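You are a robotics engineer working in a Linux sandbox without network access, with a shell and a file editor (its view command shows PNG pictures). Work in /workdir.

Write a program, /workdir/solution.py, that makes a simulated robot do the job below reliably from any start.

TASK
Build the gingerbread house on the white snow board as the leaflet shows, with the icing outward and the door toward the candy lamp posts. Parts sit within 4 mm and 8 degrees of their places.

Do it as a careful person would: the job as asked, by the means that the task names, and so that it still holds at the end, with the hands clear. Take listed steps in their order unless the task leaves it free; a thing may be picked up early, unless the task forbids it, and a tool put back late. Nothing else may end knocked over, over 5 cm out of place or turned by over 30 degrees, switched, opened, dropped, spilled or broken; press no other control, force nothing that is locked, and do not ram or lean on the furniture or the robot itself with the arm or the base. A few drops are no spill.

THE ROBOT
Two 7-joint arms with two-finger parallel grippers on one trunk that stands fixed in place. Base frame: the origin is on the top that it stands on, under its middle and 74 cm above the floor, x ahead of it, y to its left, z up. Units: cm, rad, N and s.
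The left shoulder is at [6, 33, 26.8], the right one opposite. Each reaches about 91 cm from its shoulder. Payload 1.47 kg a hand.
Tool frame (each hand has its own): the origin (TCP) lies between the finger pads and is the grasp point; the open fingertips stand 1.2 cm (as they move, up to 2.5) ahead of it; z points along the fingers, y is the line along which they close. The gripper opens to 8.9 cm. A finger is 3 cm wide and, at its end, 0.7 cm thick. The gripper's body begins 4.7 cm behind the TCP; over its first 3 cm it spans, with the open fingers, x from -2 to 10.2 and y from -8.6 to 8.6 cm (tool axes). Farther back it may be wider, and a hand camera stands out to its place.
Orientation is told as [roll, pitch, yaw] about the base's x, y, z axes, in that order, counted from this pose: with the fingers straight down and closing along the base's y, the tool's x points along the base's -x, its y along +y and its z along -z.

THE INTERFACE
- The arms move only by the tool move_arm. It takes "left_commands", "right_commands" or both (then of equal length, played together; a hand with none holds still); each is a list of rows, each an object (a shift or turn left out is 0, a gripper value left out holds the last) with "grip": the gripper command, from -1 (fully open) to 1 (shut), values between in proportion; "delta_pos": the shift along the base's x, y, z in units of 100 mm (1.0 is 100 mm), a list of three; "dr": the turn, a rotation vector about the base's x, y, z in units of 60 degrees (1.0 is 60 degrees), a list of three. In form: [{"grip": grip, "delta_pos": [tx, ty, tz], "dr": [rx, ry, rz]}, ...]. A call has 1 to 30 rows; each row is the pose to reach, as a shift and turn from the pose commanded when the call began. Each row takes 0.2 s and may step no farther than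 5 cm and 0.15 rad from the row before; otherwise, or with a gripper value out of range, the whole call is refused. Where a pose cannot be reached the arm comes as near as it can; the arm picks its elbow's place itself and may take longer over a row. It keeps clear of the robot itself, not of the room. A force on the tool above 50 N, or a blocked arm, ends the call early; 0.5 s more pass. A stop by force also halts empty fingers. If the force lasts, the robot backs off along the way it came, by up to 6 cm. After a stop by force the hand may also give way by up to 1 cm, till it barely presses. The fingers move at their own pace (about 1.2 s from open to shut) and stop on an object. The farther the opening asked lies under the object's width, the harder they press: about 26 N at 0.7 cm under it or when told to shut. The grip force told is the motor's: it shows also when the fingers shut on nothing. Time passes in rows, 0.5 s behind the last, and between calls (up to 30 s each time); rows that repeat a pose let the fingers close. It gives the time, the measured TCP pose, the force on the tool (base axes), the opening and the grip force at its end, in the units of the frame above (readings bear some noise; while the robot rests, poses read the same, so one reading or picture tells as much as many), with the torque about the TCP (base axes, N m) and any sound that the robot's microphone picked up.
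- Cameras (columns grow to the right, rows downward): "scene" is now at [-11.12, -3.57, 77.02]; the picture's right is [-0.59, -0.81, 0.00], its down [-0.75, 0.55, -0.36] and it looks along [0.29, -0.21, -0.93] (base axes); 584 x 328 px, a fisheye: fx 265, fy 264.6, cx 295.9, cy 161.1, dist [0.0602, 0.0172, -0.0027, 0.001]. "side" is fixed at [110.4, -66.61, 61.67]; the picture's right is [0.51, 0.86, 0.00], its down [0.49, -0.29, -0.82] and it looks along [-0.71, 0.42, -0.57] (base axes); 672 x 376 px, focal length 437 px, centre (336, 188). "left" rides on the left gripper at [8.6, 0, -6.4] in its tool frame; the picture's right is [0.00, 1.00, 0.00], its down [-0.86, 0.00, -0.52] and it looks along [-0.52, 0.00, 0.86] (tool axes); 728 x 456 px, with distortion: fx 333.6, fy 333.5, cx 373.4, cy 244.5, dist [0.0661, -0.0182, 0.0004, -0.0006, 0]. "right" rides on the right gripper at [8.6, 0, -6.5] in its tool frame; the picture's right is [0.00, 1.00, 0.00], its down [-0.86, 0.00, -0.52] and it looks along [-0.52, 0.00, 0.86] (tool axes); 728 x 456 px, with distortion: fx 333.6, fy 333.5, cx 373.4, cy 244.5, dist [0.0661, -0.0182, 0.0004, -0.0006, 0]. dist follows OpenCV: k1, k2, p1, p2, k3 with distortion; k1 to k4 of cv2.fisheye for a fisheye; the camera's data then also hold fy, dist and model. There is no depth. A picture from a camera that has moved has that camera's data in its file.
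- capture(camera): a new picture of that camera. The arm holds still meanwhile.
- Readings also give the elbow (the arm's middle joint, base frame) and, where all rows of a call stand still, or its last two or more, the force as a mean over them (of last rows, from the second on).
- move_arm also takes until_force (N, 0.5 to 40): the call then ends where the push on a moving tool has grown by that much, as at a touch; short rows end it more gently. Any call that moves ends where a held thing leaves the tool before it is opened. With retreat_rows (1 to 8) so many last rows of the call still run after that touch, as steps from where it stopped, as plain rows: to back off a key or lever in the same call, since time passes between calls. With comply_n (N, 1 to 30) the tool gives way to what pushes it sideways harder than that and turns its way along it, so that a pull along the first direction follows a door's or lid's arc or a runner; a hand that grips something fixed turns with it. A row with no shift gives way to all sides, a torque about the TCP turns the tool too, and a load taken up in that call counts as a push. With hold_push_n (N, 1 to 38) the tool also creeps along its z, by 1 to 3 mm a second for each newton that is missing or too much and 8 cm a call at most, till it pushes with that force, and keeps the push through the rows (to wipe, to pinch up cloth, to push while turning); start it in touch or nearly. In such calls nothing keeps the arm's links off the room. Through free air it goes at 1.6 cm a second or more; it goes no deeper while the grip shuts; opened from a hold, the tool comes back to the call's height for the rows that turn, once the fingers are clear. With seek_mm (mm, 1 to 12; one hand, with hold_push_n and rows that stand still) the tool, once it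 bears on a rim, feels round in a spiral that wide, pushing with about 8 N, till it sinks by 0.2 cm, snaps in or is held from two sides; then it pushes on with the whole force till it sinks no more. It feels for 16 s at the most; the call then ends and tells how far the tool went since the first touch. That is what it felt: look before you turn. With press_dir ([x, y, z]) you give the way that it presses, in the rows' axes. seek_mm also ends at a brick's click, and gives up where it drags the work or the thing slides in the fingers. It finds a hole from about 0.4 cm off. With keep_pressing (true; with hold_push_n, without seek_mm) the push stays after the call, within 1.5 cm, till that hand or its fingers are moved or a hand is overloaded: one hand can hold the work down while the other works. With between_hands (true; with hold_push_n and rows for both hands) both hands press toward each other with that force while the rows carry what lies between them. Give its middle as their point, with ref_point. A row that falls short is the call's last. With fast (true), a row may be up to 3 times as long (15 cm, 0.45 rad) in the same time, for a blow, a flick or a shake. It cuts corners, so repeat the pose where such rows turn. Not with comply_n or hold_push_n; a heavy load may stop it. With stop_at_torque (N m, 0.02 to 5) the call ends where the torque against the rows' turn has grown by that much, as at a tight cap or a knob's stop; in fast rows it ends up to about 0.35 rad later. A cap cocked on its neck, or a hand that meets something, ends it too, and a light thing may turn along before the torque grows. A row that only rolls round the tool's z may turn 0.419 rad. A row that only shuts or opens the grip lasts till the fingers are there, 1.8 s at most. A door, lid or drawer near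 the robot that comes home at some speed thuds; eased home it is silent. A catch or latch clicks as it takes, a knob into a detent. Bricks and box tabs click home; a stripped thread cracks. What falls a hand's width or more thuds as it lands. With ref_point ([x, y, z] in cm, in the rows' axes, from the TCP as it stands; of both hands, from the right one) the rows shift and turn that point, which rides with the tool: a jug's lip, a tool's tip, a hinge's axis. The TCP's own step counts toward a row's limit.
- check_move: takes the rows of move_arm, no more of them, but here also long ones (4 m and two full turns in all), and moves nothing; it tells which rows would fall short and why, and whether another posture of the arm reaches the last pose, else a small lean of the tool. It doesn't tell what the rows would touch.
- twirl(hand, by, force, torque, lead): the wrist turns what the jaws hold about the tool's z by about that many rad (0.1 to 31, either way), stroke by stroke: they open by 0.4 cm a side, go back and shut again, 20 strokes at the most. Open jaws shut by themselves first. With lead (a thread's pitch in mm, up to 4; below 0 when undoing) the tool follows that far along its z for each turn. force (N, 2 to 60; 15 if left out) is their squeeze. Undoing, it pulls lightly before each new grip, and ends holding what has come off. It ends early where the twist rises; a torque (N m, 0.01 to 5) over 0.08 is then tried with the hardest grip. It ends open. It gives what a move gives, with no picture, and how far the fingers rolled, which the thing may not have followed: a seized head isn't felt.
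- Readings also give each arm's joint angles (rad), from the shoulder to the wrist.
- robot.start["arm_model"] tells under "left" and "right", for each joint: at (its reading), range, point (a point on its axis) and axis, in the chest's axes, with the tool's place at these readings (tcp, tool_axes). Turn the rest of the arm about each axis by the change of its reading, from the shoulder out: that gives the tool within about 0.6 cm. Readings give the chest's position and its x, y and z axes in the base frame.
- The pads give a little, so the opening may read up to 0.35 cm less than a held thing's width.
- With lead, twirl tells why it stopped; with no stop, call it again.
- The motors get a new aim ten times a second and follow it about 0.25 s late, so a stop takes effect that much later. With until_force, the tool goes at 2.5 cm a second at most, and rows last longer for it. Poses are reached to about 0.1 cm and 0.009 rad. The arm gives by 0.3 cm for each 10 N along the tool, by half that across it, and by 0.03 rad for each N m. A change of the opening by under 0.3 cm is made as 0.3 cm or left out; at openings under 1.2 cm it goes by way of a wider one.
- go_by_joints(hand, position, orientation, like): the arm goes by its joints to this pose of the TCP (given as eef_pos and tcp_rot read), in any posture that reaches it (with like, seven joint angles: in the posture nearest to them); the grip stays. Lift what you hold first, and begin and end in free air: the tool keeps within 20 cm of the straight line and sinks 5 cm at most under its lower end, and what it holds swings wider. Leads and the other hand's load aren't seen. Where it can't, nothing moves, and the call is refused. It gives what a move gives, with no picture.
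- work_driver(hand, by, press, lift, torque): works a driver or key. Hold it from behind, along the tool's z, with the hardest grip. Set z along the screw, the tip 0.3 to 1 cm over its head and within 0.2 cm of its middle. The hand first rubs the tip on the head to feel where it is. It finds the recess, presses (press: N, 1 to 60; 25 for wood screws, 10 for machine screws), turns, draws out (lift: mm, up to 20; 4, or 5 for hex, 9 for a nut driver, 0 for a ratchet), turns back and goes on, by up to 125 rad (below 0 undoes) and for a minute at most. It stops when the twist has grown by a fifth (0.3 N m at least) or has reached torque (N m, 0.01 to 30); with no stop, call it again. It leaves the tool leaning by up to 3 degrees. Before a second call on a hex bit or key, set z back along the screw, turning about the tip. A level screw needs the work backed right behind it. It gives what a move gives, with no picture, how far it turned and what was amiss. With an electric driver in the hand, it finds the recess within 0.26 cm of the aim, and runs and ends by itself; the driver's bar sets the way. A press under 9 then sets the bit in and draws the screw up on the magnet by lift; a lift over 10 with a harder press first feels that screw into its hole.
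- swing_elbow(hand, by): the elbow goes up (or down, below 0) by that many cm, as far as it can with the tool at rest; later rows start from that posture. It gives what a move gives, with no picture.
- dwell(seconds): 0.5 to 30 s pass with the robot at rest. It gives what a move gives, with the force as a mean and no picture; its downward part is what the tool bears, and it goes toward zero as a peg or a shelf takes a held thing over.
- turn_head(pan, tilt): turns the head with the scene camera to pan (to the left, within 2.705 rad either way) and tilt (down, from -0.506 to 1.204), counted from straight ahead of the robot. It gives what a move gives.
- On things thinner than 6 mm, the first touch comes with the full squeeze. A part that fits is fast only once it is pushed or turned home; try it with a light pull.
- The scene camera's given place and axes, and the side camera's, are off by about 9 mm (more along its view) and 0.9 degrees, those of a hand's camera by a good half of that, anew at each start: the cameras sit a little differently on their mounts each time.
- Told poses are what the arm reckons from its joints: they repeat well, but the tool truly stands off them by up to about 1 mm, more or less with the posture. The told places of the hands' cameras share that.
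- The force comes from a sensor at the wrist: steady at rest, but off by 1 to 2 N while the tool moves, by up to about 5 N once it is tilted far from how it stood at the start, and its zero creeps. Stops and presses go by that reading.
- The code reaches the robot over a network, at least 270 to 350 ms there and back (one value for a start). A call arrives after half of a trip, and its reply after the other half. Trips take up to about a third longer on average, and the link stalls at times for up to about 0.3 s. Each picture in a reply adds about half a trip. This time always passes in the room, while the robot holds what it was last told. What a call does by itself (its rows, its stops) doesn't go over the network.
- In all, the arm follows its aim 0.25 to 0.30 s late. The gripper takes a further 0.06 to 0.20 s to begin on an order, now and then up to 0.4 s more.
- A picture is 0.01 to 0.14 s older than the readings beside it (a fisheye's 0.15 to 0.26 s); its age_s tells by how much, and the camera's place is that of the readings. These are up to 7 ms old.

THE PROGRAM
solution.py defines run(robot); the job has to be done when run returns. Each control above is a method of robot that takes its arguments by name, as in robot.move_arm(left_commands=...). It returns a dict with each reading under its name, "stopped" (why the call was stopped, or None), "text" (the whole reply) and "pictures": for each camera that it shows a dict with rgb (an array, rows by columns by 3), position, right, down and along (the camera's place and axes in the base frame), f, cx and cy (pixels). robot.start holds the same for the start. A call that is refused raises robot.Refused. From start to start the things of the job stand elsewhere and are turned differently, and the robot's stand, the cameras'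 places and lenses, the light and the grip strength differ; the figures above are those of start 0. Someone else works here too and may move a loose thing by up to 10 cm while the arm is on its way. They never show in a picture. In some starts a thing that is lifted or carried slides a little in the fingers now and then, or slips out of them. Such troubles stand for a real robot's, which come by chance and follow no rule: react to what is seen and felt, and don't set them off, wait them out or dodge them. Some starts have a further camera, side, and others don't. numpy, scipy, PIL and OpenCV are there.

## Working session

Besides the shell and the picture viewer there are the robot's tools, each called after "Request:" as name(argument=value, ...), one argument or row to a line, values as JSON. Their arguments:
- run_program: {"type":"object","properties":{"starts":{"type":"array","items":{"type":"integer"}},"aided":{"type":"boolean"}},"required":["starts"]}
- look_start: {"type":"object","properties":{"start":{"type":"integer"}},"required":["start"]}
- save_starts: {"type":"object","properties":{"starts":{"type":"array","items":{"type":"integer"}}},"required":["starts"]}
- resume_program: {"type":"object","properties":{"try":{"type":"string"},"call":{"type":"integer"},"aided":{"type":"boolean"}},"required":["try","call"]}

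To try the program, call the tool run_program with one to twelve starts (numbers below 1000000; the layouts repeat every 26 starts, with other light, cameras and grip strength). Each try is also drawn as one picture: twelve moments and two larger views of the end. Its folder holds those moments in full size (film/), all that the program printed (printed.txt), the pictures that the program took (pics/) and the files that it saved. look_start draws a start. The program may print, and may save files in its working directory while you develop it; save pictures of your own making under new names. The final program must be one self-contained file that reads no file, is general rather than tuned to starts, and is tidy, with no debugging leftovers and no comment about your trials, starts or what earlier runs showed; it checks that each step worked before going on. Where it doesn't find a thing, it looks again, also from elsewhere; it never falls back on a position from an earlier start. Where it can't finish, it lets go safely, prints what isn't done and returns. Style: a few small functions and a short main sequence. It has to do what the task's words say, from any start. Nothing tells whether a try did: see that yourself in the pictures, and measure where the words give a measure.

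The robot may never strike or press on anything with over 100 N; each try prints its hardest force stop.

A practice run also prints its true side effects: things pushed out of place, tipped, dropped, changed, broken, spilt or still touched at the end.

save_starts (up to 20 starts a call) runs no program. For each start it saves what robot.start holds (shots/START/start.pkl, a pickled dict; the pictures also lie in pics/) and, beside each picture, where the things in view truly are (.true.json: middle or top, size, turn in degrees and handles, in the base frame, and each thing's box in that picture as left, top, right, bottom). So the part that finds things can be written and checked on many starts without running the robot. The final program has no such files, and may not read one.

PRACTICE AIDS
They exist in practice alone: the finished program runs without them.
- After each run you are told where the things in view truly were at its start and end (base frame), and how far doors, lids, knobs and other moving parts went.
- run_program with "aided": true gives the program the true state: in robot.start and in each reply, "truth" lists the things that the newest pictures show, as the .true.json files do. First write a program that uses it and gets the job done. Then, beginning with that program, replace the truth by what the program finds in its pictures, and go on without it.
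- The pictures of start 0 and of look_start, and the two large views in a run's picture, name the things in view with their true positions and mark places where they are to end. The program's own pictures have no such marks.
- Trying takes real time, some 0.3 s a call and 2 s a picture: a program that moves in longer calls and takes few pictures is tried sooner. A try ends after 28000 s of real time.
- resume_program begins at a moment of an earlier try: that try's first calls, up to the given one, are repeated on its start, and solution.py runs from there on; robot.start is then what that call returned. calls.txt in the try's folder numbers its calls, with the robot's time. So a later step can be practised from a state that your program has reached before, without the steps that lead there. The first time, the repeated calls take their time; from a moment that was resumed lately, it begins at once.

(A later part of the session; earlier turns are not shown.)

View /tmp/a.png

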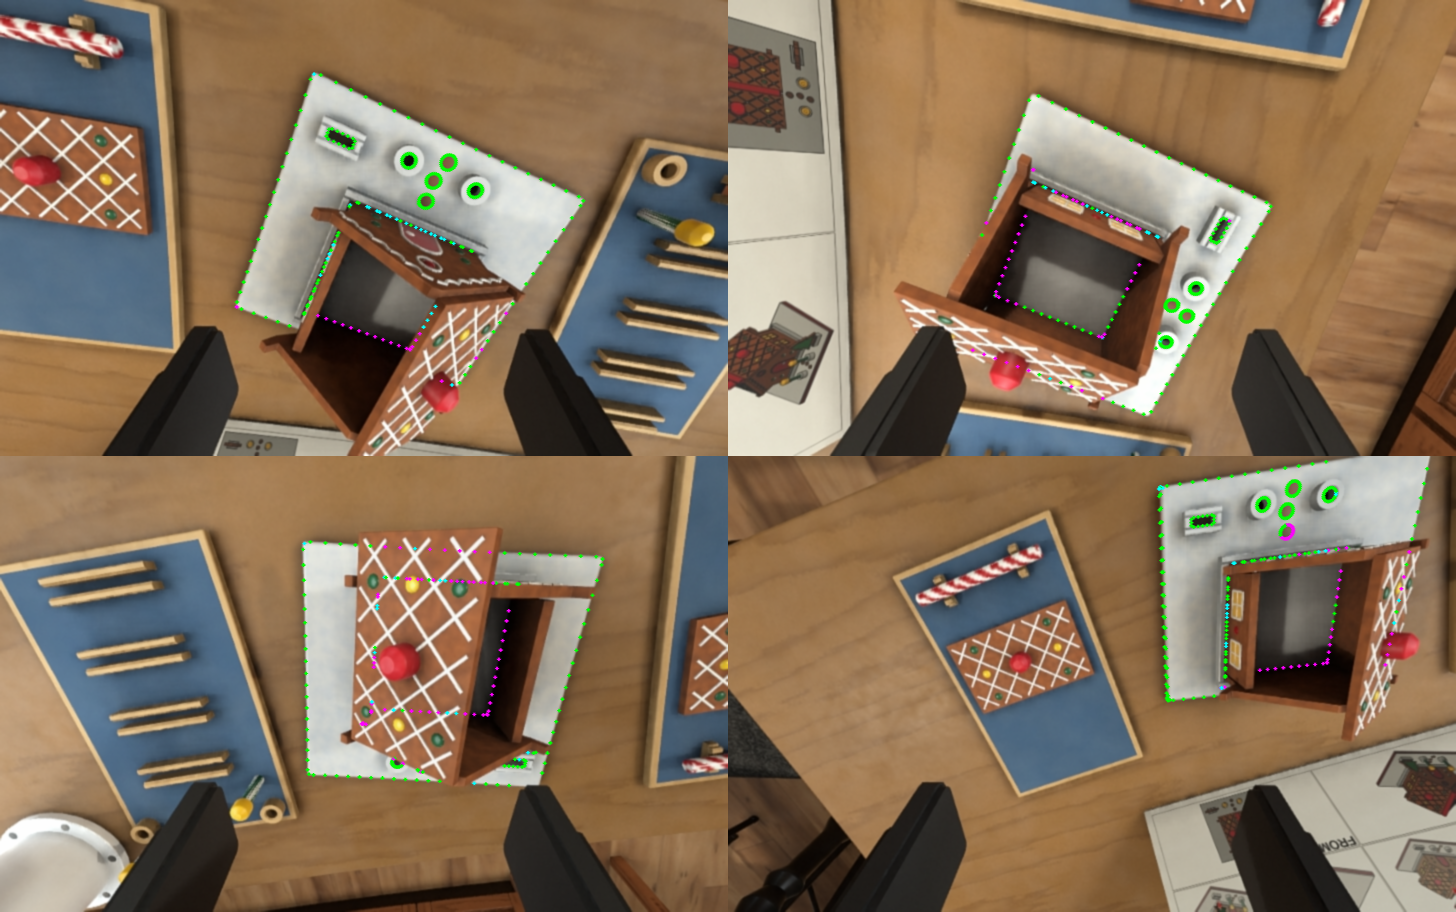

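```bash
cd /workdir/dev; ls; wc -l src/*.py; cat /tmp/a1.py
```

```text
an3.py
ba.py
base0.py
build.sh
c1.py
c2.py
c3.py
cam0.py
corr0.npy
dims.py
drops.py
ds.py
dump011.py
e1.py
e2.py
e3.py
e4.py
ed.py
exp1.py
exp2.py
exp3.py
exp4.py
f.sh
final.py
kin.py
mont.py
probe.py
rect.py
rp.py
s1.py
slides.py
sn.py
src
src_011
src_017
src_021
src_023
sum.py
survey_only.py
t1.py
t10.py
t11.py
t12.py
t2.py
t3.py
t4.py
t5.py
t6.py
t7.py
t8.py
t9.py
tl.py
wrap.py
x_fir.py
x_insert.py
  117 src/a_geometry.py
   85 src/b_models.py
  138 src/c_vision.py
  123 src/d_search.py
  123 src/e_arm.py
  135 src/f_plan.py
  152 src/g_site.py
  252 src/h_build.py
 1125 total
import sys; sys.path.insert(0,'/workdir/dev')
from t12 import *
d,n='027_start476',165
R=load(d); i=[k for k,r in enumerate(R) if r['n']>n][0]; s=site_of(R[i]); V=[view(r) for r in R[i:i+7]]
S['truth']=[t for r in R[i:i+7] for t in r['truth']]
print([t for t in S['truth'] if t['name']=='gingerbread roof' and t['centre'][2]>5][:1])
s.find_board(V); s.search(V)
for p,pl in s.built.items(): p.pose=s.board.pose@pl
r=[p for p in s.parts if p.shape is ROOF and p.pose is None][0]
for q in s.seeds(r,V):
    t=Thing(ROOF,q); a=t.middle(); h=fit(t,V,s.known(),LOOSE); print(a.round(1),rotvec(q).round(),h,err(t),has_its_colours(t,V,s.known()),[NAMES[o.shape] for o in s.known() if o.encloses(t.middle())])
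mont([overlay(V[k],s.known(),[s.board],1) for k in (1,4,5,0)],'/tmp/a.png',2)
```

```bash
cd /workdir/dev; cat src/a_geometry.py src/b_models.py src/c_vision.py
```

```text
"""Builds the gingerbread house with the right arm, guided by its hand camera.

Every thing is a union of coloured convex solids. These models are fitted to the edges in the
pictures, and they tell where the hand has room. Poses are 4 x 4 matrices; units are cm and degrees.
"""
import contextlib
import functools
import heapq
import itertools
from collections import Counter, namedtuple

import cv2
import numpy as np
from numpy.linalg import inv, norm
from scipy import ndimage
from scipy.spatial import ConvexHull

ANY, WHITE, DARK, GINGER, BLUE, RED, YELLOW, GREEN, GRIPPER = 0, *(1 << n for n in range(8))

# ---------------------------------------------------------------- geometry


def move(x=0., y=0., z=0.):
    pose = np.eye(4)
    pose[:3, 3] = x, y, z
    return pose


def turn(x=0., y=0., z=0.):
    pose = np.eye(4)
    pose[:3, :3] = cv2.Rodrigues(np.radians([x, y, z]))[0]
    return pose


def up(pose, height):
    return move(z=height) @ pose


def rotvec(pose):
    return np.degrees(cv2.Rodrigues(pose[:3, :3])[0].ravel())


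def apply(pose, points):
    return np.asarray(points) @ pose[:3, :3].T + pose[:3, 3]


def unit(vectors):
    return vectors / (norm(vectors, axis=-1, keepdims=True) + 1e-12)


def angle_of(cosine):
    return np.degrees(np.arccos(np.clip(cosine, -1, 1)))


def box(xs, ys, zs):
    """Corners of a box; a single number stands for plus and minus that much."""
    return np.array(list(itertools.product(*[s if np.ndim(s) else (-s, s) for s in (xs, ys, zs)])), float)


def bevelled(xs, ys, zs):
    """Corners of a box with bevelled top edges."""
    inward = np.array([.2, -.2])
    return np.vstack([box(xs, ys, (zs[0], zs[1] - .2)), box(xs + inward, ys + inward, zs)])


def plate(half_outline, ys=(-.35, .35), sides=(-1, 1)):
    """Corners of an upright plate, from its outline (x, z) on one side of the middle."""
    return np.array([(s * x, y, z) for x, z in half_outline for s in sides for y in ys], float)


def rod(profile, x=0., y=0., facets=12):
    """Corners of an upright round thing, from its profile (radius, z)."""
    angles = (np.arange(facets) + .5) * 2 * np.pi / facets
    return np.array([(x + r * np.cos(a), y + r * np.sin(a), z) for r, z in profile for a in angles])


class Shape:
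    """A union of convex solids, each given as (colour, corners)."""

    def __init__(self, *solids):
        planes, edges, marks = [], [], []
        for colour, corners in solids:
            first = len(edges)
            hull = ConvexHull(corners)
            planes.append(np.unique(hull.equations.round(4) + 0., axis=0))
            for i, k in np.argwhere(hull.neighbors > np.arange(len(hull.neighbors))[:, None]):
                normals = hull.equations[[i, hull.neighbors[i, k]], :3]
                if normals[0] @ normals[1] < .999:
                    a, b = corners[np.delete(hull.simplices[i], k)]
                    count = int(1 + 3 * norm(b - a) ** .6)
                    edges += [(a + (b - a) * (j + .5) / count, unit(b - a), *normals) for j in range(count)]
            marks += [(*(.8 * edge[0] + .2 * corners.mean(0)), colour & ~(WHITE | DARK)) for edge in edges[first::4]]
        self.planes = np.vstack(planes).astype(np.float32)
        self.firsts = np.cumsum([0] + [len(p) for p in planes[:-1]])
        self.colours = np.array([colour for colour, _ in solids])
        self.edges, self.marks = np.array(edges), np.array(marks)
        corners = np.vstack([corners for _, corners in solids])
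        self.middle = (corners.min(0) + corners.max(0)) / 2
        self.radius = norm(corners - self.middle, axis=1).max()

    def cast(self, origin, rays):
        """Distance, colour and normal of the first face that each ray meets."""
        slope = self.planes[:, :3] @ rays.T.astype(np.float32) + np.float32(1e-9)
        depth = -(self.planes @ np.float32([*origin, 1]))[:, None] / slope
        front = np.where(slope < 0, depth, -np.inf)
        enter = np.maximum.reduceat(front, self.firsts)
        leave = np.minimum.reduceat(np.where(slope > 0, depth, np.inf), self.firsts)
        enter[(enter > leave) | (enter < 0)] = np.inf
        first = enter.min(0)
        return first, self.colours[enter.argmin(0)], self.planes[(front == first).argmax(0), :3]

    def distance(self, points):
        """About how far each point lies outside the shape (below 0 inside)."""
        heights = self.planes[:, :3] @ points.T.astype(np.float32) + self.planes[:, 3:]
        return np.maximum.reduceat(heights, self.firsts).min(0)


# ---------------------------------------------------------------- the things

HSV_RANGES = [  # hue in degrees, saturation and value from 0 to 1
    (WHITE, (0, 360), (0, .25), (.33, 1)),
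    (DARK, (0, 360), (0, 1), (0, .36)),
    (GINGER, (6, 27), (.3, 1), (.04, 1)),
    (BLUE, (185, 240), (.15, 1), (.08, 1)),
    (RED, (-25, 7), (.25, 1), (.12, 1)),
    (YELLOW, (38, 65), (.58, 1), (.13, 1)),
    (YELLOW, (45, 65), (.33, 1), (.5, 1)),
    (GREEN, (85, 175), (.22, 1), (.08, 1)),
]
FACE = (-.4, 0)  # icing lies on a wall's -y side
GABLE = [(GINGER, box(5.48, .345, (0, 3.95))), (GINGER, plate([(5.48, 3.95), (7.09, 5.29), (.3, 11)]))] + [
    (GINGER, plate([(7.09, 5.29), (7.72, 6.06), (7.24, 6.47), (6.58, 5.69)], sides=[s])) for s in (-1, 1)]
WINDOW_GABLE = Shape(*GABLE, (YELLOW | WHITE, box(1.8, FACE, (3.2, 6.9))))
DOOR_GABLE = Shape(*GABLE, (RED | WHITE, plate([(1.6, .6), (1.6, 4.7), (1.15, 5.65), (0, 6.15)], FACE)))
SIDE_WALL = Shape((GINGER, box(4.98, .345, (0, 6.28))),
                  *[(YELLOW | WHITE, box((s, s * 3.6), FACE, (2.25, 5))) for s in (-1, 1)])
TIERS = np.array([[(2.6, 1.6), (1.25, 3.3)], [(2, 3.3), (.9, 4.9)], [(1.4, 4.9), (.2, 6.5)]])
FIR = Shape((GINGER, box(.97, .345, (0, 1.6))), (GINGER, plate([(.2, 6.5), (0, 6.8)])),
            *[(GINGER, plate(tier)) for tier in TIERS],
            *[(GREEN, plate(tier - (.2, 0), (-.37, .37))) for tier in TIERS])
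ROOF = Shape((GINGER, box(4.14, 6.79, (0, .68))), (RED, rod([(1.04, .6), (1.01, 2), (.6, 2.45)])),
             *[(YELLOW, rod([(.46, .65), (.3, .9)], 0, y, 8)) for y in (-4.2, 4.2)])
STICK = Shape((RED | WHITE, apply(turn(x=90), rod([(.61, -6.48), (.61, 6.48)]))))
LAMP = Shape((GREEN | WHITE | DARK, rod([(.48, 0), (.48, 4.05)])),
             (YELLOW, rod([(.81, 4.05), (.81, 5.05), (.35, 5.5)])))
SOCKETS, SLOT = [(2.8, -7.8), (-2.8, -7.8)], (8, -7.2)
BOARD = Shape(
    (WHITE, bevelled((-11.48, 11.48), (-10.48, 10.48), (.85, 1.26))), (ANY, box(11.48, 10.48, (0, .85))),
    (DARK, box(5.53, (-3.33, 8.33), (1.2, 2.24))), (WHITE, bevelled((-4.75, 4.75), (-2.54, 7.54), (1.2, 2.5))),
    *[(WHITE, bevelled(xs, (-4.1, 9.1), (1.2, 2.44))) for xs in ((-6.35, -5.53), (5.53, 6.35))],
    *[(WHITE, bevelled((-6.35, 6.35), ys, (1.2, 2.44))) for ys in ((-4.1, -3.33), (8.33, 9.1))],
    *[(GINGER, rod([(.59, 1.1), (.59, 1.28)], *at)) for at in ((0, -5.4), (.2, -7.1), (-.2, -8.8))],
    *[(WHITE, rod([(1.1, 1.2), (1.1, 2.34)], *at)) for at in SOCKETS],
    *[(DARK, rod([(.53, 2), (.53, 2.35)], *at)) for at in SOCKETS],
    (WHITE, box(1.8, 1.15, (1.2, 2.24)) + (*SLOT, 0)), (DARK, box(1.01, .38, (2, 2.25)) + (*SLOT, 0)))
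RACK_SLOTS = (11.2, 5.6, 0, -5.6, -11.2)
RACK = Shape((ANY, box(8.5, 13.75, (0, .99))), (BLUE, box(7.9, 13.15, (.5, 1))),
             *[(ANY, box(4 if y > -9 else 1.6, (y + s * .5, y + s), (.9, 2.33)))
               for y in RACK_SLOTS for s in (-1, 1)],
             *[(ANY, rod([(1.15, .9), (1.15, 2.25)], x, -11.8, 8)) for x in (-6.6, 6.6)])
TRAY = Shape((ANY, box(8.5, 14.25, (0, .99))), (BLUE, box(7.9, 13.65, (.5, 1))),
             *[(ANY, box((x - .4, x + .4), (-12.7, -9.7), (.9, 2.05))) for x in (-4, 4)])
FIXTURES = Shape((ANY, box((-20, 120), 80, (-10, 0))), (ANY, rod([(5.5, 0), (5.5, 70)])),  # table, mast, arm's foot
                 (ANY, rod([(6.3, 0), (6.3, 1.3)], 6, -33)), (ANY, rod([(5, 0), (5, 30)], 6, -33)))
TIP = 2.5  # nearly shut fingertips stand this far ahead of the TCP


@functools.cache
def gripper(width, with_camera=True):
    """The hand in its tool frame, opened to this width."""
    gap, tip = width / 2, np.sqrt(30.25 - (width / 2 - .9) ** 2) - 3
    solids = [np.vstack([box(2.2, 5.2, (-4.7, -6)), box(3.6, 4.8, (-15, -16))]), box(3.7, 3.7, (-16, -30))]
    for s in (-1, 1):
        solids += [box(1.5, (s * gap, s * (gap + .65)), (tip - 1, tip)),
                   box(1.5, (s * gap, s * (gap + 1.3)), (tip - 7, tip - 1)),
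                   np.array([(x, s * (gap + y), tip - z) for x in (-.6, .6)
                             for y, z in ((1.3, 4.1), (5.1, 6.3), (4.6, 8), (1.3, 6))])]
    return Shape(*[(GRIPPER, corners) for corners in solids + with_camera * [box((2, 10.8), 1.3, (-6.4, -9.7))]])


class Thing:
    """A shape at a pose; the pose is None while the thing isn't found."""

    def __init__(self, shape, pose=None):
        self.shape, self.pose = shape, pose

    def middle(self):
        return apply(self.pose, self.shape.middle)

    def lowest(self):
        return apply(self.pose, self.shape.edges[:, 0])[:, 2].min()

    def encloses(self, point):
        return norm(point - self.middle()) < 1 or self.shape.distance(apply(inv(self.pose), [point]))[0] < 0

    def gap(self, other):
        """About how much room there is between the two things."""
        apart = norm(self.middle() - other.middle()) - self.shape.radius - other.shape.radius
        return apart if apart > 3 else min(b.shape.distance(apply(inv(b.pose) @ a.pose, a.shape.edges[:, 0])).min()
                                           for a, b in ((self, other), (other, self)))


# ---------------------------------------------------------------- vision

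SIDE = 3  # the colours of an edge are read this many pixels to either side of it


def colour_classes(rgb):
    hue, saturation, value = cv2.split(cv2.cvtColor(rgb, cv2.COLOR_RGB2HSV))
    classes = np.zeros(hue.shape, np.uint8)
    for colour, h, s, v in HSV_RANGES:
        classes[((hue - h[0]) % 360 <= h[1] - h[0]) & (s[0] <= saturation) & (saturation <= s[1])
                & (v[0] <= value) & (value <= v[1])] |= colour
    return classes


class View:
    """A picture of the hand camera; mount is that camera's offset from its told place."""

    def __init__(self, picture, hand, mount):
        self.rgb = cv2.GaussianBlur(np.float32(picture["rgb"] / 255), (0, 0), .7)
        self.classes = colour_classes(self.rgb)
        self.lens = np.array([[picture["f"], 0, picture["cx"]], [0, picture["fy"], picture["cy"]], [0, 0, 1]])
        self.dist = np.array(picture["dist"], float)
        axes = np.transpose([picture["right"], picture["down"], picture["along"]])
        self.told = move(*picture["position"]) @ turn(*rotvec(axes))
        self.pose, self.hand = self.told @ mount, hand

    def project(self, points, pose=None):
        x, y, z = apply(inv(self.pose if pose is None else pose), points).T
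        z = np.maximum(z, .4 * np.hypot(x, y) + 1e-6)
        x, y, (k1, k2, p1, p2) = x / z, y / z, self.dist[:4]
        r = x * x + y * y
        gain = 1 + k1 * r + k2 * r * r + 2 * p1 * y + 2 * p2 * x
        return np.transpose([x * gain + p2 * r, y * gain + p1 * r]) * self.lens.diagonal()[:2] + self.lens[:2, 2]

    def rays(self, pixels):
        flat = cv2.undistortPoints(np.float64(pixels).reshape(-1, 1, 2), self.lens, self.dist)[:, 0]
        return unit(np.c_[flat, np.ones(len(flat))]) @ self.pose[:3, :3].T

    def shows(self, pixels, margin=5):
        return ((pixels > margin) & (pixels < np.array(self.classes.shape[::-1]) - 1 - margin)).all(-1)

    def classes_at(self, points):
        """The colour classes seen at these points, 0 outside the picture."""
        pixels = self.project(points).round().astype(int)
        shown = self.shows(pixels)
        return self.classes[pixels[:, 1] * shown, pixels[:, 0] * shown] * shown, shown

    def expect(self, pixels, things):
        """Distance, colour and normal of what the things would show at these pixels."""
        rays, eye = self.rays(pixels), self.pose[:3, 3]
        depth, colour, normal = np.full(len(rays), np.inf), np.zeros(len(rays), int), np.zeros(rays.shape)
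        for thing in (self.hand, *things):
            near = np.flatnonzero(norm(np.cross(thing.middle() - eye, rays), axis=1) < thing.shape.radius)
            if len(near):
                back = inv(thing.pose)
                d, c, n = thing.shape.cast(apply(back, eye), rays[near] @ back[:3, :3].T)
                first = d < depth[near]
                near = near[first]
                depth[near], colour[near], normal[near] = d[first], c[first], n[first] @ thing.pose[:3, :3].T
        return depth, colour, normal

    def edges(self, thing, others):
        """Points on the thing's edges that should show: place, pixel, normal, the two sides' colours."""
        eye, edges = self.pose[:3, 3], thing.shape.edges
        facing = np.einsum("nkj,nj->nk", edges[:, 2:], apply(inv(thing.pose), eye) - edges[:, 0]) > 0
        sharp = (edges[:, 2] * edges[:, 3]).sum(1) < .6
        edges = edges[(facing.sum(1) == 1) | (facing.all(1) & sharp)]
        edges = edges[self.shows(self.project(apply(thing.pose, edges[:, 0])))]
        if not len(edges):
            return None
        points = apply(thing.pose, edges[:, 0])
        pixels = self.project(points)
        across = unit(self.project(apply(thing.pose, edges[:, 0] + .01 * edges[:, 1])) - pixels)[:, ::-1] * (1, -1)
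        probes = np.vstack([pixels - SIDE * across, pixels + SIDE * across, pixels])
        depth, colour, normal = (np.split(a, 3) for a in self.expect(probes, [thing, *others]))
        crease = (colour[0] == GINGER) & ((normal[0] * normal[1]).sum(1) < .8)
        keep = ((colour[0] != colour[1]) | crease) & (depth[2] > norm(points - eye, axis=1) - .03)
        keep &= (colour[0] != GRIPPER) & (colour[1] != GRIPPER)
        return [a[keep] for a in (edges[:, 0], pixels, across, colour[0], colour[1])] if keep.any() else None

    def match(self, pixels, across, before, after, reach):
        """How far across each expected edge a real one with the right colours lies (nan for none)."""
        steps = np.arange(-reach - 1., reach + 2)

        def sample(image, shift, how):
            at = np.float32(pixels[:, None] + across[:, None] * (steps + shift)[:, None])
            return cv2.remap(image, at, None, how, borderMode=cv2.BORDER_REPLICATE)

        def fits(shift, own, other):
            seen = sample(self.classes, shift, cv2.INTER_NEAREST)
            return np.where(own[:, None] == ANY, seen & other[:, None] == 0, seen & own[:, None] > 0)

        contrast = norm(sample(self.rgb, .7, cv2.INTER_LINEAR) - sample(self.rgb, -.7, cv2.INTER_LINEAR), axis=2)
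        left, mid, right = contrast[:, :-2], contrast[:, 1:-1], contrast[:, 2:]
        good = (mid > left) & (mid >= right) & (mid > .025)
        good &= (fits(-SIDE, before, after) & fits(SIDE, after, before))[:, 1:-1]
        offsets = steps[1:-1] + (right - left) / np.maximum(4 * mid - 2 * left - 2 * right, 1e-6)
        merit = np.where(good, np.minimum(mid, .15) / (1 + (2 * offsets / reach) ** 2), 0)
        return np.where(good.any(1), offsets[np.arange(len(pixels)), merit.argmax(1)], np.nan)


def nudge(x):
    """A small shift (x[:3]), turn (x[3:6]) and stretch along y (x[6])."""
    return move(*x[:3]) @ turn(*x[3:6]) @ np.diag([1, 1 + x[6], 1, 1])


def fit(thing, views, others, spread, reaches=(12, 9, 5, 3), pivot=None, mount_spread=(0,) * 6):
    """Moves the thing until its edges lie on the pictures'; gives how many do, and of how many.

    spread tells how far it may be off along and about its own axes, mount_spread the same for the camera.
    """
    spread = np.array([*spread, 0][:7] + [*mount_spread, 0], float)
    free, total = np.diag(spread)[spread > 0], 0
    pivot = move(*thing.shape.middle) if pivot is None else inv(thing.pose) @ pivot
    for reach in reaches:
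        found = [(view, edges) for view in views if (edges := view.edges(thing, others))]
        if not found:
            return 0, 0
        misses = np.concatenate([view.match(*edges[1:], reach) for view, edges in found])

        def shifts(x):
            pose = thing.pose @ pivot @ nudge(x) @ inv(pivot)
            return np.concatenate([((view.project(apply(pose, e[0]), view.pose @ nudge(x[7:])) - e[1]) * e[2]).sum(1)
                                   for view, e in found])

        ok = ~np.isnan(misses)
        slopes, misses = np.transpose([shifts(x * 1e-3) * 1e3 for x in free])[ok], misses[ok]
        step = np.zeros(len(free))
        for scale in np.geomspace(reach, max(reach / 6, .6), 6):
            weighted = slopes.T / (1 + ((misses - slopes @ step) / scale) ** 2) ** 2 / (2 * scale) ** 2
            step = np.linalg.solve(weighted @ slopes + np.eye(len(free)), weighted @ misses - total)
        total, x = total + step, step @ free
        thing.pose = thing.pose @ pivot @ nudge(x) @ inv(pivot)
        for view in views if any(mount_spread) else ():
            view.pose = view.pose @ nudge(x[7:])
    return int((abs(misses - slopes @ step) < 1.5).sum()), len(ok)
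```

```bash
cd /workdir/dev; cat src/d_search.py src/e_arm.py src/f_plan.py
```

```text
# ---------------------------------------------------------------- searching

LEVEL, UPRIGHT, LOOSE = (1, 1, 0, 0, 0, 3), (.5, .3, .1, 3, 1, 2), (.5, .5, .3, 8, 8, 8)


def best_fit(thing, seeds, views, others, spread, least=0., chance=.25, favour=0, **options):
    """Fits the thing from each seed and keeps the best pose at which the least share of its edges shows, or None.

    chance is the share that a wrong pose may reach as well; favour is the head start of the first seeds.
    """
    results = [(-np.inf, None)]
    for n, thing.pose in enumerate(seeds):
        hits, expected = fit(thing, views, others, spread, **options)
        if (hits >= least * (expected + 10) and thing.lowest() > -.6 and has_its_colours(thing, views, others)
                and not any(other.encloses(thing.middle()) for other in others)):
            results.append((hits - chance * expected - favour * np.log1p(n), thing.pose))
    thing.pose = max(results, key=lambda result: result[0])[1]
    return thing.pose is not None


def patches(views, colour, least):
    """Outlines (x, y) of the large flat areas that have the colour in over this share of the views."""
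    cell, corner = .25, np.array([0, -50])
    grid = np.stack([*np.meshgrid(np.arange(400), np.arange(280)), np.full((280, 400), 1.1 / cell)], -1)
    votes = counts = 0
    for view in views:
        classes, shown = view.classes_at(grid.reshape(-1, 3) * cell + (*corner, 0))
        votes, counts = votes + (classes & colour > 0), counts + (shown & (classes & (DARK | colour) != DARK))
    mask = np.uint8(votes > least * counts).reshape(grid.shape[:2])
    for step, size in ((cv2.MORPH_OPEN, 2), (cv2.MORPH_CLOSE, 7), (cv2.MORPH_OPEN, 7 if least else 2)):
        mask = cv2.morphologyEx(mask, step, np.ones((size, size), np.uint8))
    outlines = [cv2.convexHull(c) for c in cv2.findContours(mask, cv2.RETR_EXTERNAL, cv2.CHAIN_APPROX_NONE)[0]]
    return [np.float32(o[:, 0] * cell + corner) for o in outlines if cv2.contourArea(o) * cell ** 2 > 150]


def flat_seeds(shape, views):
    """Poses of the board, rack or tray that fit a patch of its colour."""
    size = np.ptp(shape.edges[:, 0, :2], axis=0)
    for outline in patches(views, *((WHITE, .6) if shape is BOARD else (BLUE, 0))):
        middle, sides, angle = cv2.minAreaRect(outline)
        for quarter in range(4):
            if abs(np.roll(sides, quarter) - size).max() < 5:
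                yield move(*middle) @ turn(z=angle + 90 * quarter)


def sightings(view, colour, radius, bridge, known):
    """Eye, ray and likely range of each blob of the colour that no known thing explains."""
    mask = cv2.morphologyEx(view.classes & colour, cv2.MORPH_CLOSE, np.ones((bridge, bridge), np.uint8))
    count, labels, _, centres = cv2.connectedComponentsWithStats(mask)
    sizes = ndimage.maximum(cv2.distanceTransform(mask, cv2.DIST_L2, 3), labels, range(count))
    new = (view.expect(centres, known)[1] & colour == 0) & (sizes > 3)
    return [(view.pose[:3, 3], ray, view.lens[0, 0] * radius / size)
            for ray, size in zip(view.rays(centres)[new], sizes[new])]


def meetings(lines):
    """The places where lines of sight meet each other, the best attested first, or else come down to the table."""
    points = []
    for (a, u, range_a), (b, v, range_b) in itertools.combinations(lines, 2):
        s, t = np.linalg.lstsq(np.c_[u, -v], b - a, rcond=None)[0]
        point, miss = (a + s * u + b + t * v) / 2, norm(a + s * u - b - t * v)
        if miss < .6 and u @ v < .99 and 0 < point[2] < 16 and .55 < s / range_a < 1.4 and .55 < t / range_b < 1.4:
            points.append(point)
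    points, places = np.array(points), []
    while len(points) and len(places) < 12:
        near = norm(points[:, None] - points, axis=2) < 1
        group = near[near.sum(1).argmax()]
        places.append(np.median(points[group], axis=0))
        points = points[~group]
    for eye, ray, likely in lines:
        t = (1.8 - eye[2]) / ray[2]
        if .55 < t / likely < 1.4 and len(places) < 30 and all(norm(eye + t * ray - p) > 1 for p in places):
            places.append(eye + t * ray)
    return places


def loose_seeds(shape, views, known):
    """For each blob like a roof's knob, the stick or a lamp's head, the poses whose colours agree best."""
    colour, radius, bridge, height, leans, spins = {
        ROOF: (RED, 1, 3, 1.6, (0, 15, 40), range(0, 180, 12)),
        STICK: (RED, .75, 13, 0, (0, 25, 55), range(0, 180, 8)),
        LAMP: (YELLOW, .8, 3, 4.7, (0, 30, 60, 73, 86), [0])}[shape]
    turns = np.array([turn(z=way) @ turn(y=lean) @ turn(z=spin) @ move(z=-height) for lean in leans for spin in spins
                      for way in range(0, 360 if lean else 1, 10 if shape is LAMP else 45)])
    points = np.einsum("tij,nj->tni", turns[:, :3, :3], shape.marks[:, :3]) + turns[:, None, :3, 3]
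    for place in meetings([line for view in views for line in sightings(view, colour, radius, bridge, known)]):
        seen = [view.classes_at((points + place).reshape(-1, 3))[0].reshape(len(turns), -1) for view in views]
        agree = (np.array(seen) & shape.marks[:, 3].astype(int) > 0).mean((0, 2))
        agree -= np.maximum(0, -(points + place)[..., 2].min(1))
        yield from (move(*place) @ turns[i] for i in {agree.argmax(), agree[:len(spins)].argmax()})


def face_colours(thing, views, others):
    """The colours that points on the thing's visible faces should have, and those that they do have."""
    points, pairs = apply(thing.pose, thing.shape.marks[:, :3]), []
    for view in views:
        (seen, shown), pixels = view.classes_at(points), view.project(points)
        depth, colour, _ = view.expect(pixels, [thing])
        pairs.append(np.array([colour, seen])[:, shown & (depth < view.expect(pixels, others)[0])])
    return np.hstack(pairs)


def has_its_colours(thing, views, others):
    colour, seen = face_colours(thing, views, others)
    telling = colour & ~(WHITE | DARK)
    return thing.shape is BOARD or np.count_nonzero(seen & telling) >= .15 * (np.count_nonzero(telling) - 6)


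def stripes_offset(stick, views, others):
    """How far along the stick the middle of its red stripes lies; its ends make poor edges."""
    along = np.arange(-9, 9.01, .1)
    points = apply(stick.pose, [(x, y, 0) for y in along for x in (-.4, -.2, 0, .2, .4)])
    red = sum(view.classes_at(points)[0] & RED & ~view.expect(view.project(points), others)[1] > 0 for view in views)
    covered = np.convolve(red.reshape(len(along), -1).sum(1), np.hanning(9), "same")
    return along[np.convolve(covered, np.ones(129), "same").argmax()]


def icing_votes(wall, views, others):
    """How much the pictures speak for the wall's door or windows; blur makes iced points look plain, too."""
    colour, seen = face_colours(wall, views, others)
    return np.where(seen & (GINGER | RED) & ~colour, -1, 3)[colour & WHITE > 0].sum()


# ---------------------------------------------------------------- the arm

SHOULDER = np.array([6, -33, 26.8])


class Setback(Exception):
    """Something didn't go as planned; the step has to begin anew."""


def pointing(yaw, pitch=0.):
    """The tool pointing down, its camera facing along yaw, the fingers tipped that way by pitch."""
    return turn(z=yaw) @ turn(y=180 - pitch)


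def wrist(pose):
    return apply(pose, (0, 0, -24.7)) - SHOULDER


def spare_reach(pose):
    """How much farther in or out the arm could hold the tool like this."""
    along = wrist(pose) @ pose[:3, 2]
    span = np.hypot(along, np.sqrt(abs(norm(wrist(pose)) ** 2 - along ** 2)) - 7.6)
    return min(span - 14, 64.3 - span)


def attitude(pose):
    """The tool's lean (a rotation vector), the arm's bearing, and the wrist's twist against that (0 to 360)."""
    lean = unit(np.array([pose[1, 2], -pose[0, 2]])) * angle_of(-pose[2, 2])
    level = turn(*-lean) @ pose
    bearing, yaw = np.degrees(np.arctan2([wrist(pose)[1], -level[1, 0]], [wrist(pose)[0], -level[0, 0]]))
    return lean, bearing, (yaw - bearing) % 360


def path(poses, step=4., angle=7.):
    """Small steps through the poses, turning the way round that spares the wrist its stop."""
    ends = [np.array([*pose[:3, 3], *lean, bearing + twist])
            for pose, (lean, bearing, twist) in zip(poses, map(attitude, poses))]
    return [move(*c[:3]) @ turn(*c[3:5]) @ pointing(c[5]) for a, b in zip(ends, ends[1:])
            for c in np.linspace(a, b, int(2 + max(norm((b - a)[:3]) / step, norm((b - a)[3:]) / angle)))[1:]]


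HOME = move(45, -25, 32) @ pointing(90)


def reachable(pose):
    """The pose, drawn toward home as far as the arm's reach asks."""
    for _ in range(20):
        if spare_reach(pose) < .3:
            pose = move(*unit(HOME[:2, 3] - pose[:2, 3])) @ pose
    return pose


class Arm:
    """The right arm: pose is where its tool was measured, aim where it was last sent."""

    def __init__(self, robot):
        self.robot = robot
        self.read(robot.start)

    def read(self, reply, aim=None):
        roll, pitch, yaw = np.degrees(reply["right_tcp_rot"])
        self.pose = move(*reply["right_eef_pos"]) @ turn(z=yaw) @ turn(y=pitch) @ turn(x=roll) @ pointing(0)
        self.width, self.squeeze = reply["right_grip_width"], reply["right_finger_force"]
        self.joints, self.stopped = reply["right_joint angles"], reply.get("stopped")
        if aim is None:
            self.aim = self.pose
        else:
            error = inv(aim) @ self.pose
            self.aim = aim @ move(*.3 * error[:3, 3]) @ turn(*.3 * rotvec(error))

    def rows(self, poses):
        rows, turned = [], np.zeros(3)
        for pose in poses:
            short = rotvec(pose @ inv(self.aim))
            turned = min((short, short - 360 * unit(short)), key=lambda way: norm(way - turned))
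            rows.append({"delta_pos": ((pose - self.aim)[:3, 3] / 10).tolist(), "dr": (turned / 60).tolist()})
        return rows

    def follow(self, poses, **options):
        """Moves through these poses; False where something stopped the arm."""
        for first in range(0, len(poses), 20):
            part = poses[first:first + 20]
            reply = self.robot.move_arm(right_commands=self.rows(part), **options)
            arrived = not reply["stopped"] and norm(reply["right_eef_pos"] - part[-1][:3, 3]) < .5
            self.read(reply, part[-1] if arrived else None)
            if not arrived:
                return False
        return True

    def glide(self, *poses, step=4.):
        if not self.follow(path([self.aim, *poses], step)):
            raise Setback(self.stopped or "the arm fell short of its aim")

    def feel(self, pose, step=.15, force=4):
        """Moves slowly to the pose, but not against a resistance; gives the distance that is left."""
        for _ in range(3):
            before = self.pose[:3, 3]
            arrived = self.follow(path([self.aim, pose], step, step * 10), until_force=force)
            if arrived or norm(self.pose[:3, 3] - before) < .2:
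                break
        return norm((self.pose - pose)[:3, 3])

    def can_follow(self, *poses):
        steps = path([self.aim, *poses], 40, 45)[:30]
        return "short" not in self.robot.check_move(right_commands=self.rows(steps))["text"]

    def open_to(self, width):
        self.read(self.robot.move_arm(right_commands=[{"grip": 1 - width / 4.45}]), self.aim)

    def unwind(self):
        """Takes the home pose with the elbow straight up."""
        self.read(self.robot.go_by_joints(hand="right", position=HOME[:3, 3].tolist(), orientation=[0, 0, np.pi / 2],
                                          like=[.2, 0, 0, 1.8, 0, 1.2, 1.77]))

    def get_ready(self):
        """Parks the left arm out of the way and brings the right one home."""
        start = np.array(self.robot.start["left_eef_pos"])
        places = [*np.linspace(start, (*start[:2], 42), 9), *np.linspace((*start[:2], 42), (30, 30, 42), 18)]
        self.robot.move_arm(left_commands=[{"delta_pos": ((place - start) / 10).tolist()} for place in places])
        self.follow([up(self.aim, height) for height in np.linspace(0, 36 - self.aim[2, 3], 8)])
        self.unwind()


# ---------------------------------------------------------------- the job

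def grips(height, yaws, *ways):
    """Tool poses in a part's frame, each with its drawback; a way is (pitch, shift, sink, drawback)."""
    return [(move(z=height) @ pointing(yaw, pitch) @ move(-shift, 0, sink - TIP), drawback)
            for yaw in yaws for pitch, shift, sink, drawback in ways]


def both_ways(*ways):
    return [(s * pitch, s * shift, *rest) for pitch, shift, *rest in ways for s in (1, -1)]


# How a kind of part is handled.
#   grips, opening, thickness, squeeze: where it is taken, and the fingers' width before, on and under it
#   spins, axes: the turns that leave it the same, and the axes that have to agree with its place
#   entry, high, low: it comes down from high to low over its place, shifted and turned by entry, either way
#   stand: in that attitude, its foot meets the board this far over its place
#   push: how hard it may be pushed home
#   rest: it is let go this far over its place
#   least: so much of its outline shows where it is found
Kind = namedtuple("Kind", "grips opening thickness squeeze spins axes entry high low stand push rest least",
                  defaults=((0, 180), (1, 2), (0, 0), 4.5, 1.8, None, 9, 0, .3))
GABLE_KIND = Kind(grips(7.7, (0, 180), (20, -.4, 1.8, 0), (10, -.4, 1.6, 1), (0, 0, 1.2, 2), (-15, 0, .5, 3)),
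                  2.2, .69, .2, spins=[0], entry=(.75, 0), high=6.5, stand=1.27)
KINDS = {
    WINDOW_GABLE: GABLE_KIND,
    DOOR_GABLE: GABLE_KIND,
    SIDE_WALL: Kind(grips(5, (0, 180), (12, 0, 2.4, 0), (0, 0, 2.4, .5), (0, 0, .8, 2), *both_ways((8, 1.2, .8, 3))),
                    2.2, .69, .2, spins=[0], entry=(0, 22), high=10, stand=1.3),
    FIR: Kind(grips(5, (0, 180), (15, 0, 2.2, 0), (0, 0, 2.2, .5), (0, 0, 1, 2), *both_ways((20, .5, .8, 3))),
              2.2, .69, .62, high=6, least=.18),
    ROOF: Kind(grips(1.4, range(0, 360, 45), (0, 0, .58, 0), *both_ways((12, .8, .44, .5), (24, .8, .33, 1.5))),
               4, 2.05, 1.45, high=4, low=1.5, push=4),
    STICK: Kind(grips(0, (90, 270), (0, 0, .9, 0), (0, 0, .45, 2),
                      *both_ways((15, .8, .75, .2), (25, .8, .68, .5), (15, .8, .28, 2.5))),
                2.6, 1.2, .7, axes=[1], push=4, rest=1.1, least=.25),
    LAMP: Kind(grips(4.6, range(0, 360, 15), (0, 0, 2.2, 0), (0, 0, 1, 1), (0, 0, .5, 2),
                     *both_ways(*[(pitch, shift, sink, drawback) for pitch in (15, 30, 45)
                                  for shift, sink, drawback in ((0, 2, 0), (0, 1, 1), (0, .5, 2), (-.7, .4, 3))])),
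               3, 1.6, 1.07, spins=range(0, 360, 30), axes=[2], entry=(1.9, 0), stand=.06, least=.22),
}

# A fallen lamp is taken by its shaft and stood up on the emptied tray, or else laid down there for a better grip.
FALLEN = Kind([grip for pitch, height, sink in ((55, 1.4, -.5), (65, 1.75, -.2), (78, 2, .15), (90, 2.2, .35),
                                                (102, 2.25, 0), (115, 3.1, -.3), (125, 3.9, -.6))
               for grip in grips(height, (0, 180), *both_ways((pitch, 0, sink, abs(pitch - 65) / 30)))],
              2, .96, .45, spins=[0])
LYING = 86  # a lamp's tilt when it lies on a level top
SPOTS = [move(-5.5, y, 1) @ turn(z=-90) for y in (-1, 4)]
SPOTS += [move(-5.5, y, 1.5) @ turn(z=way) @ turn(y=-LYING) for way in (100, -80) for y in (-3, 3)]

# The leaflet's steps, with each part's place on the board.
Step = namedtuple("Step", "name shape place")
STEPS = [
    Step("window gable", WINDOW_GABLE, move(0, 7.93, 1.2) @ turn(z=180)),
    Step("door gable", DOOR_GABLE, move(0, -2.93, 1.2)),
    Step("right wall", SIDE_WALL, move(5.14, 2.5, 1.2) @ turn(z=90)),
    Step("left wall", SIDE_WALL, move(-5.14, 2.5, 1.2) @ turn(z=-90)),
    Step("left roof", ROOF, move(0, 2.5, 12.57) @ turn(y=-40) @ move(-4.38)),
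    Step("right roof", ROOF, move(0, 2.5, 12.57) @ turn(y=40) @ move(4.38)),
    Step("ridge stick", STICK, move(0, 2.5, 13.1)),
    Step("right lamp post", LAMP, move(*SOCKETS[0], 1.2)),
    Step("left lamp post", LAMP, move(*SOCKETS[1], 1.2)),
    Step("fir", FIR, move(*SLOT, 1.2)),
]


def misfit(part, place):
    """How far the part is from a place, where 1 stands for 4 mm or 8 degrees."""
    kind = KINDS[part.shape]
    cosine = max((inv(place @ turn(z=spin)) @ part.pose).diagonal()[list(kind.axes)].min() for spin in kind.spins)
    return max(norm(part.middle() - apply(place, part.shape.middle)) / .4, angle_of(cosine) / 8)


def aside(grip, along, across):
    """A shift of a held part along the fingers' pads and across them."""
    x, y = grip[:2, 1]
    return move(across * x + along * y, across * y - along * x)


def standoff(pose, height=0.):
    """The tool drawn back from a grip, and raised."""
    return up(pose @ move(z=-3), height)


def strain(pose):
    """How awkward it is for the arm to grip or let go at this pose (inf if it can't)."""
    lean, _, twist = attitude(pose)
    spare = min(spare_reach(pose), spare_reach(up(pose, 4)))
    if norm(lean) > 68 or spare < .2:
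        return np.inf
    return (norm(lean) / 35) ** 2 + ((twist - 180) / 170) ** 4 + max(0, abs(twist - 180) - 150) / 8 + 1 / (spare + .3)


def crowding(poses, opening, things):
    """How little room the hand has at these poses (inf if too little)."""
    total = 0
    for pose in poses:
        gaps = np.array([Thing(gripper(opening), pose).gap(thing) for thing in things])
        if gaps.min() < .25:
            return np.inf
        total += (np.maximum(0, 1.4 - gaps) + 30 * np.maximum(0, .45 - gaps)).sum()
    return total


def plan(arm, part, kind, place, others):
    """The best grip on the part, with the spin and entry for its place; None if there is none."""
    @functools.cache
    def crowding_at_pick(n):
        pose = part.pose @ kind.grips[n][0]
        return crowding([pose @ move(z=-.4), standoff(pose), standoff(pose, 5)], kind.opening, [part, *others])

    def entries(grip):
        return [aside(grip, 0, s * kind.entry[0]) @ turn(z=s * kind.entry[1]) for s in (1, -1)]

    queue = [(cost + strain(place @ turn(z=spin) @ grip) + strain(up(place, kind.low) @ turn(z=spin) @ entry @ grip),
              False, n, spin, k)
             for n, (grip, drawback) in enumerate(kind.grips)
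             if (cost := drawback + 2 * strain(part.pose @ grip)) < np.inf
             for k, entry in enumerate(entries(grip)) for spin in kind.spins]
    heapq.heapify(queue)
    while queue and queue[0][0] < np.inf:
        cost, judged, n, spin, k = heapq.heappop(queue)
        grip, target = kind.grips[n][0], place @ turn(z=spin)
        pick, put = part.pose @ grip, up(target, kind.rest) @ grip
        entry = up(target, kind.stand or kind.low) @ entries(grip)[k] @ grip
        if judged:
            if arm.can_follow(standoff(pick, 5), pick, up(pick, 4), up(entry, 3), put):
                return grip, turn(z=spin), entries(grip)[k]
        elif crowding_at_pick(n) < np.inf:
            cost += crowding([put @ move(z=-.4), entry, standoff(put, 3)], kind.opening, others)
            heapq.heappush(queue, (cost + crowding_at_pick(n), True, n, spin, k))
    return None
```

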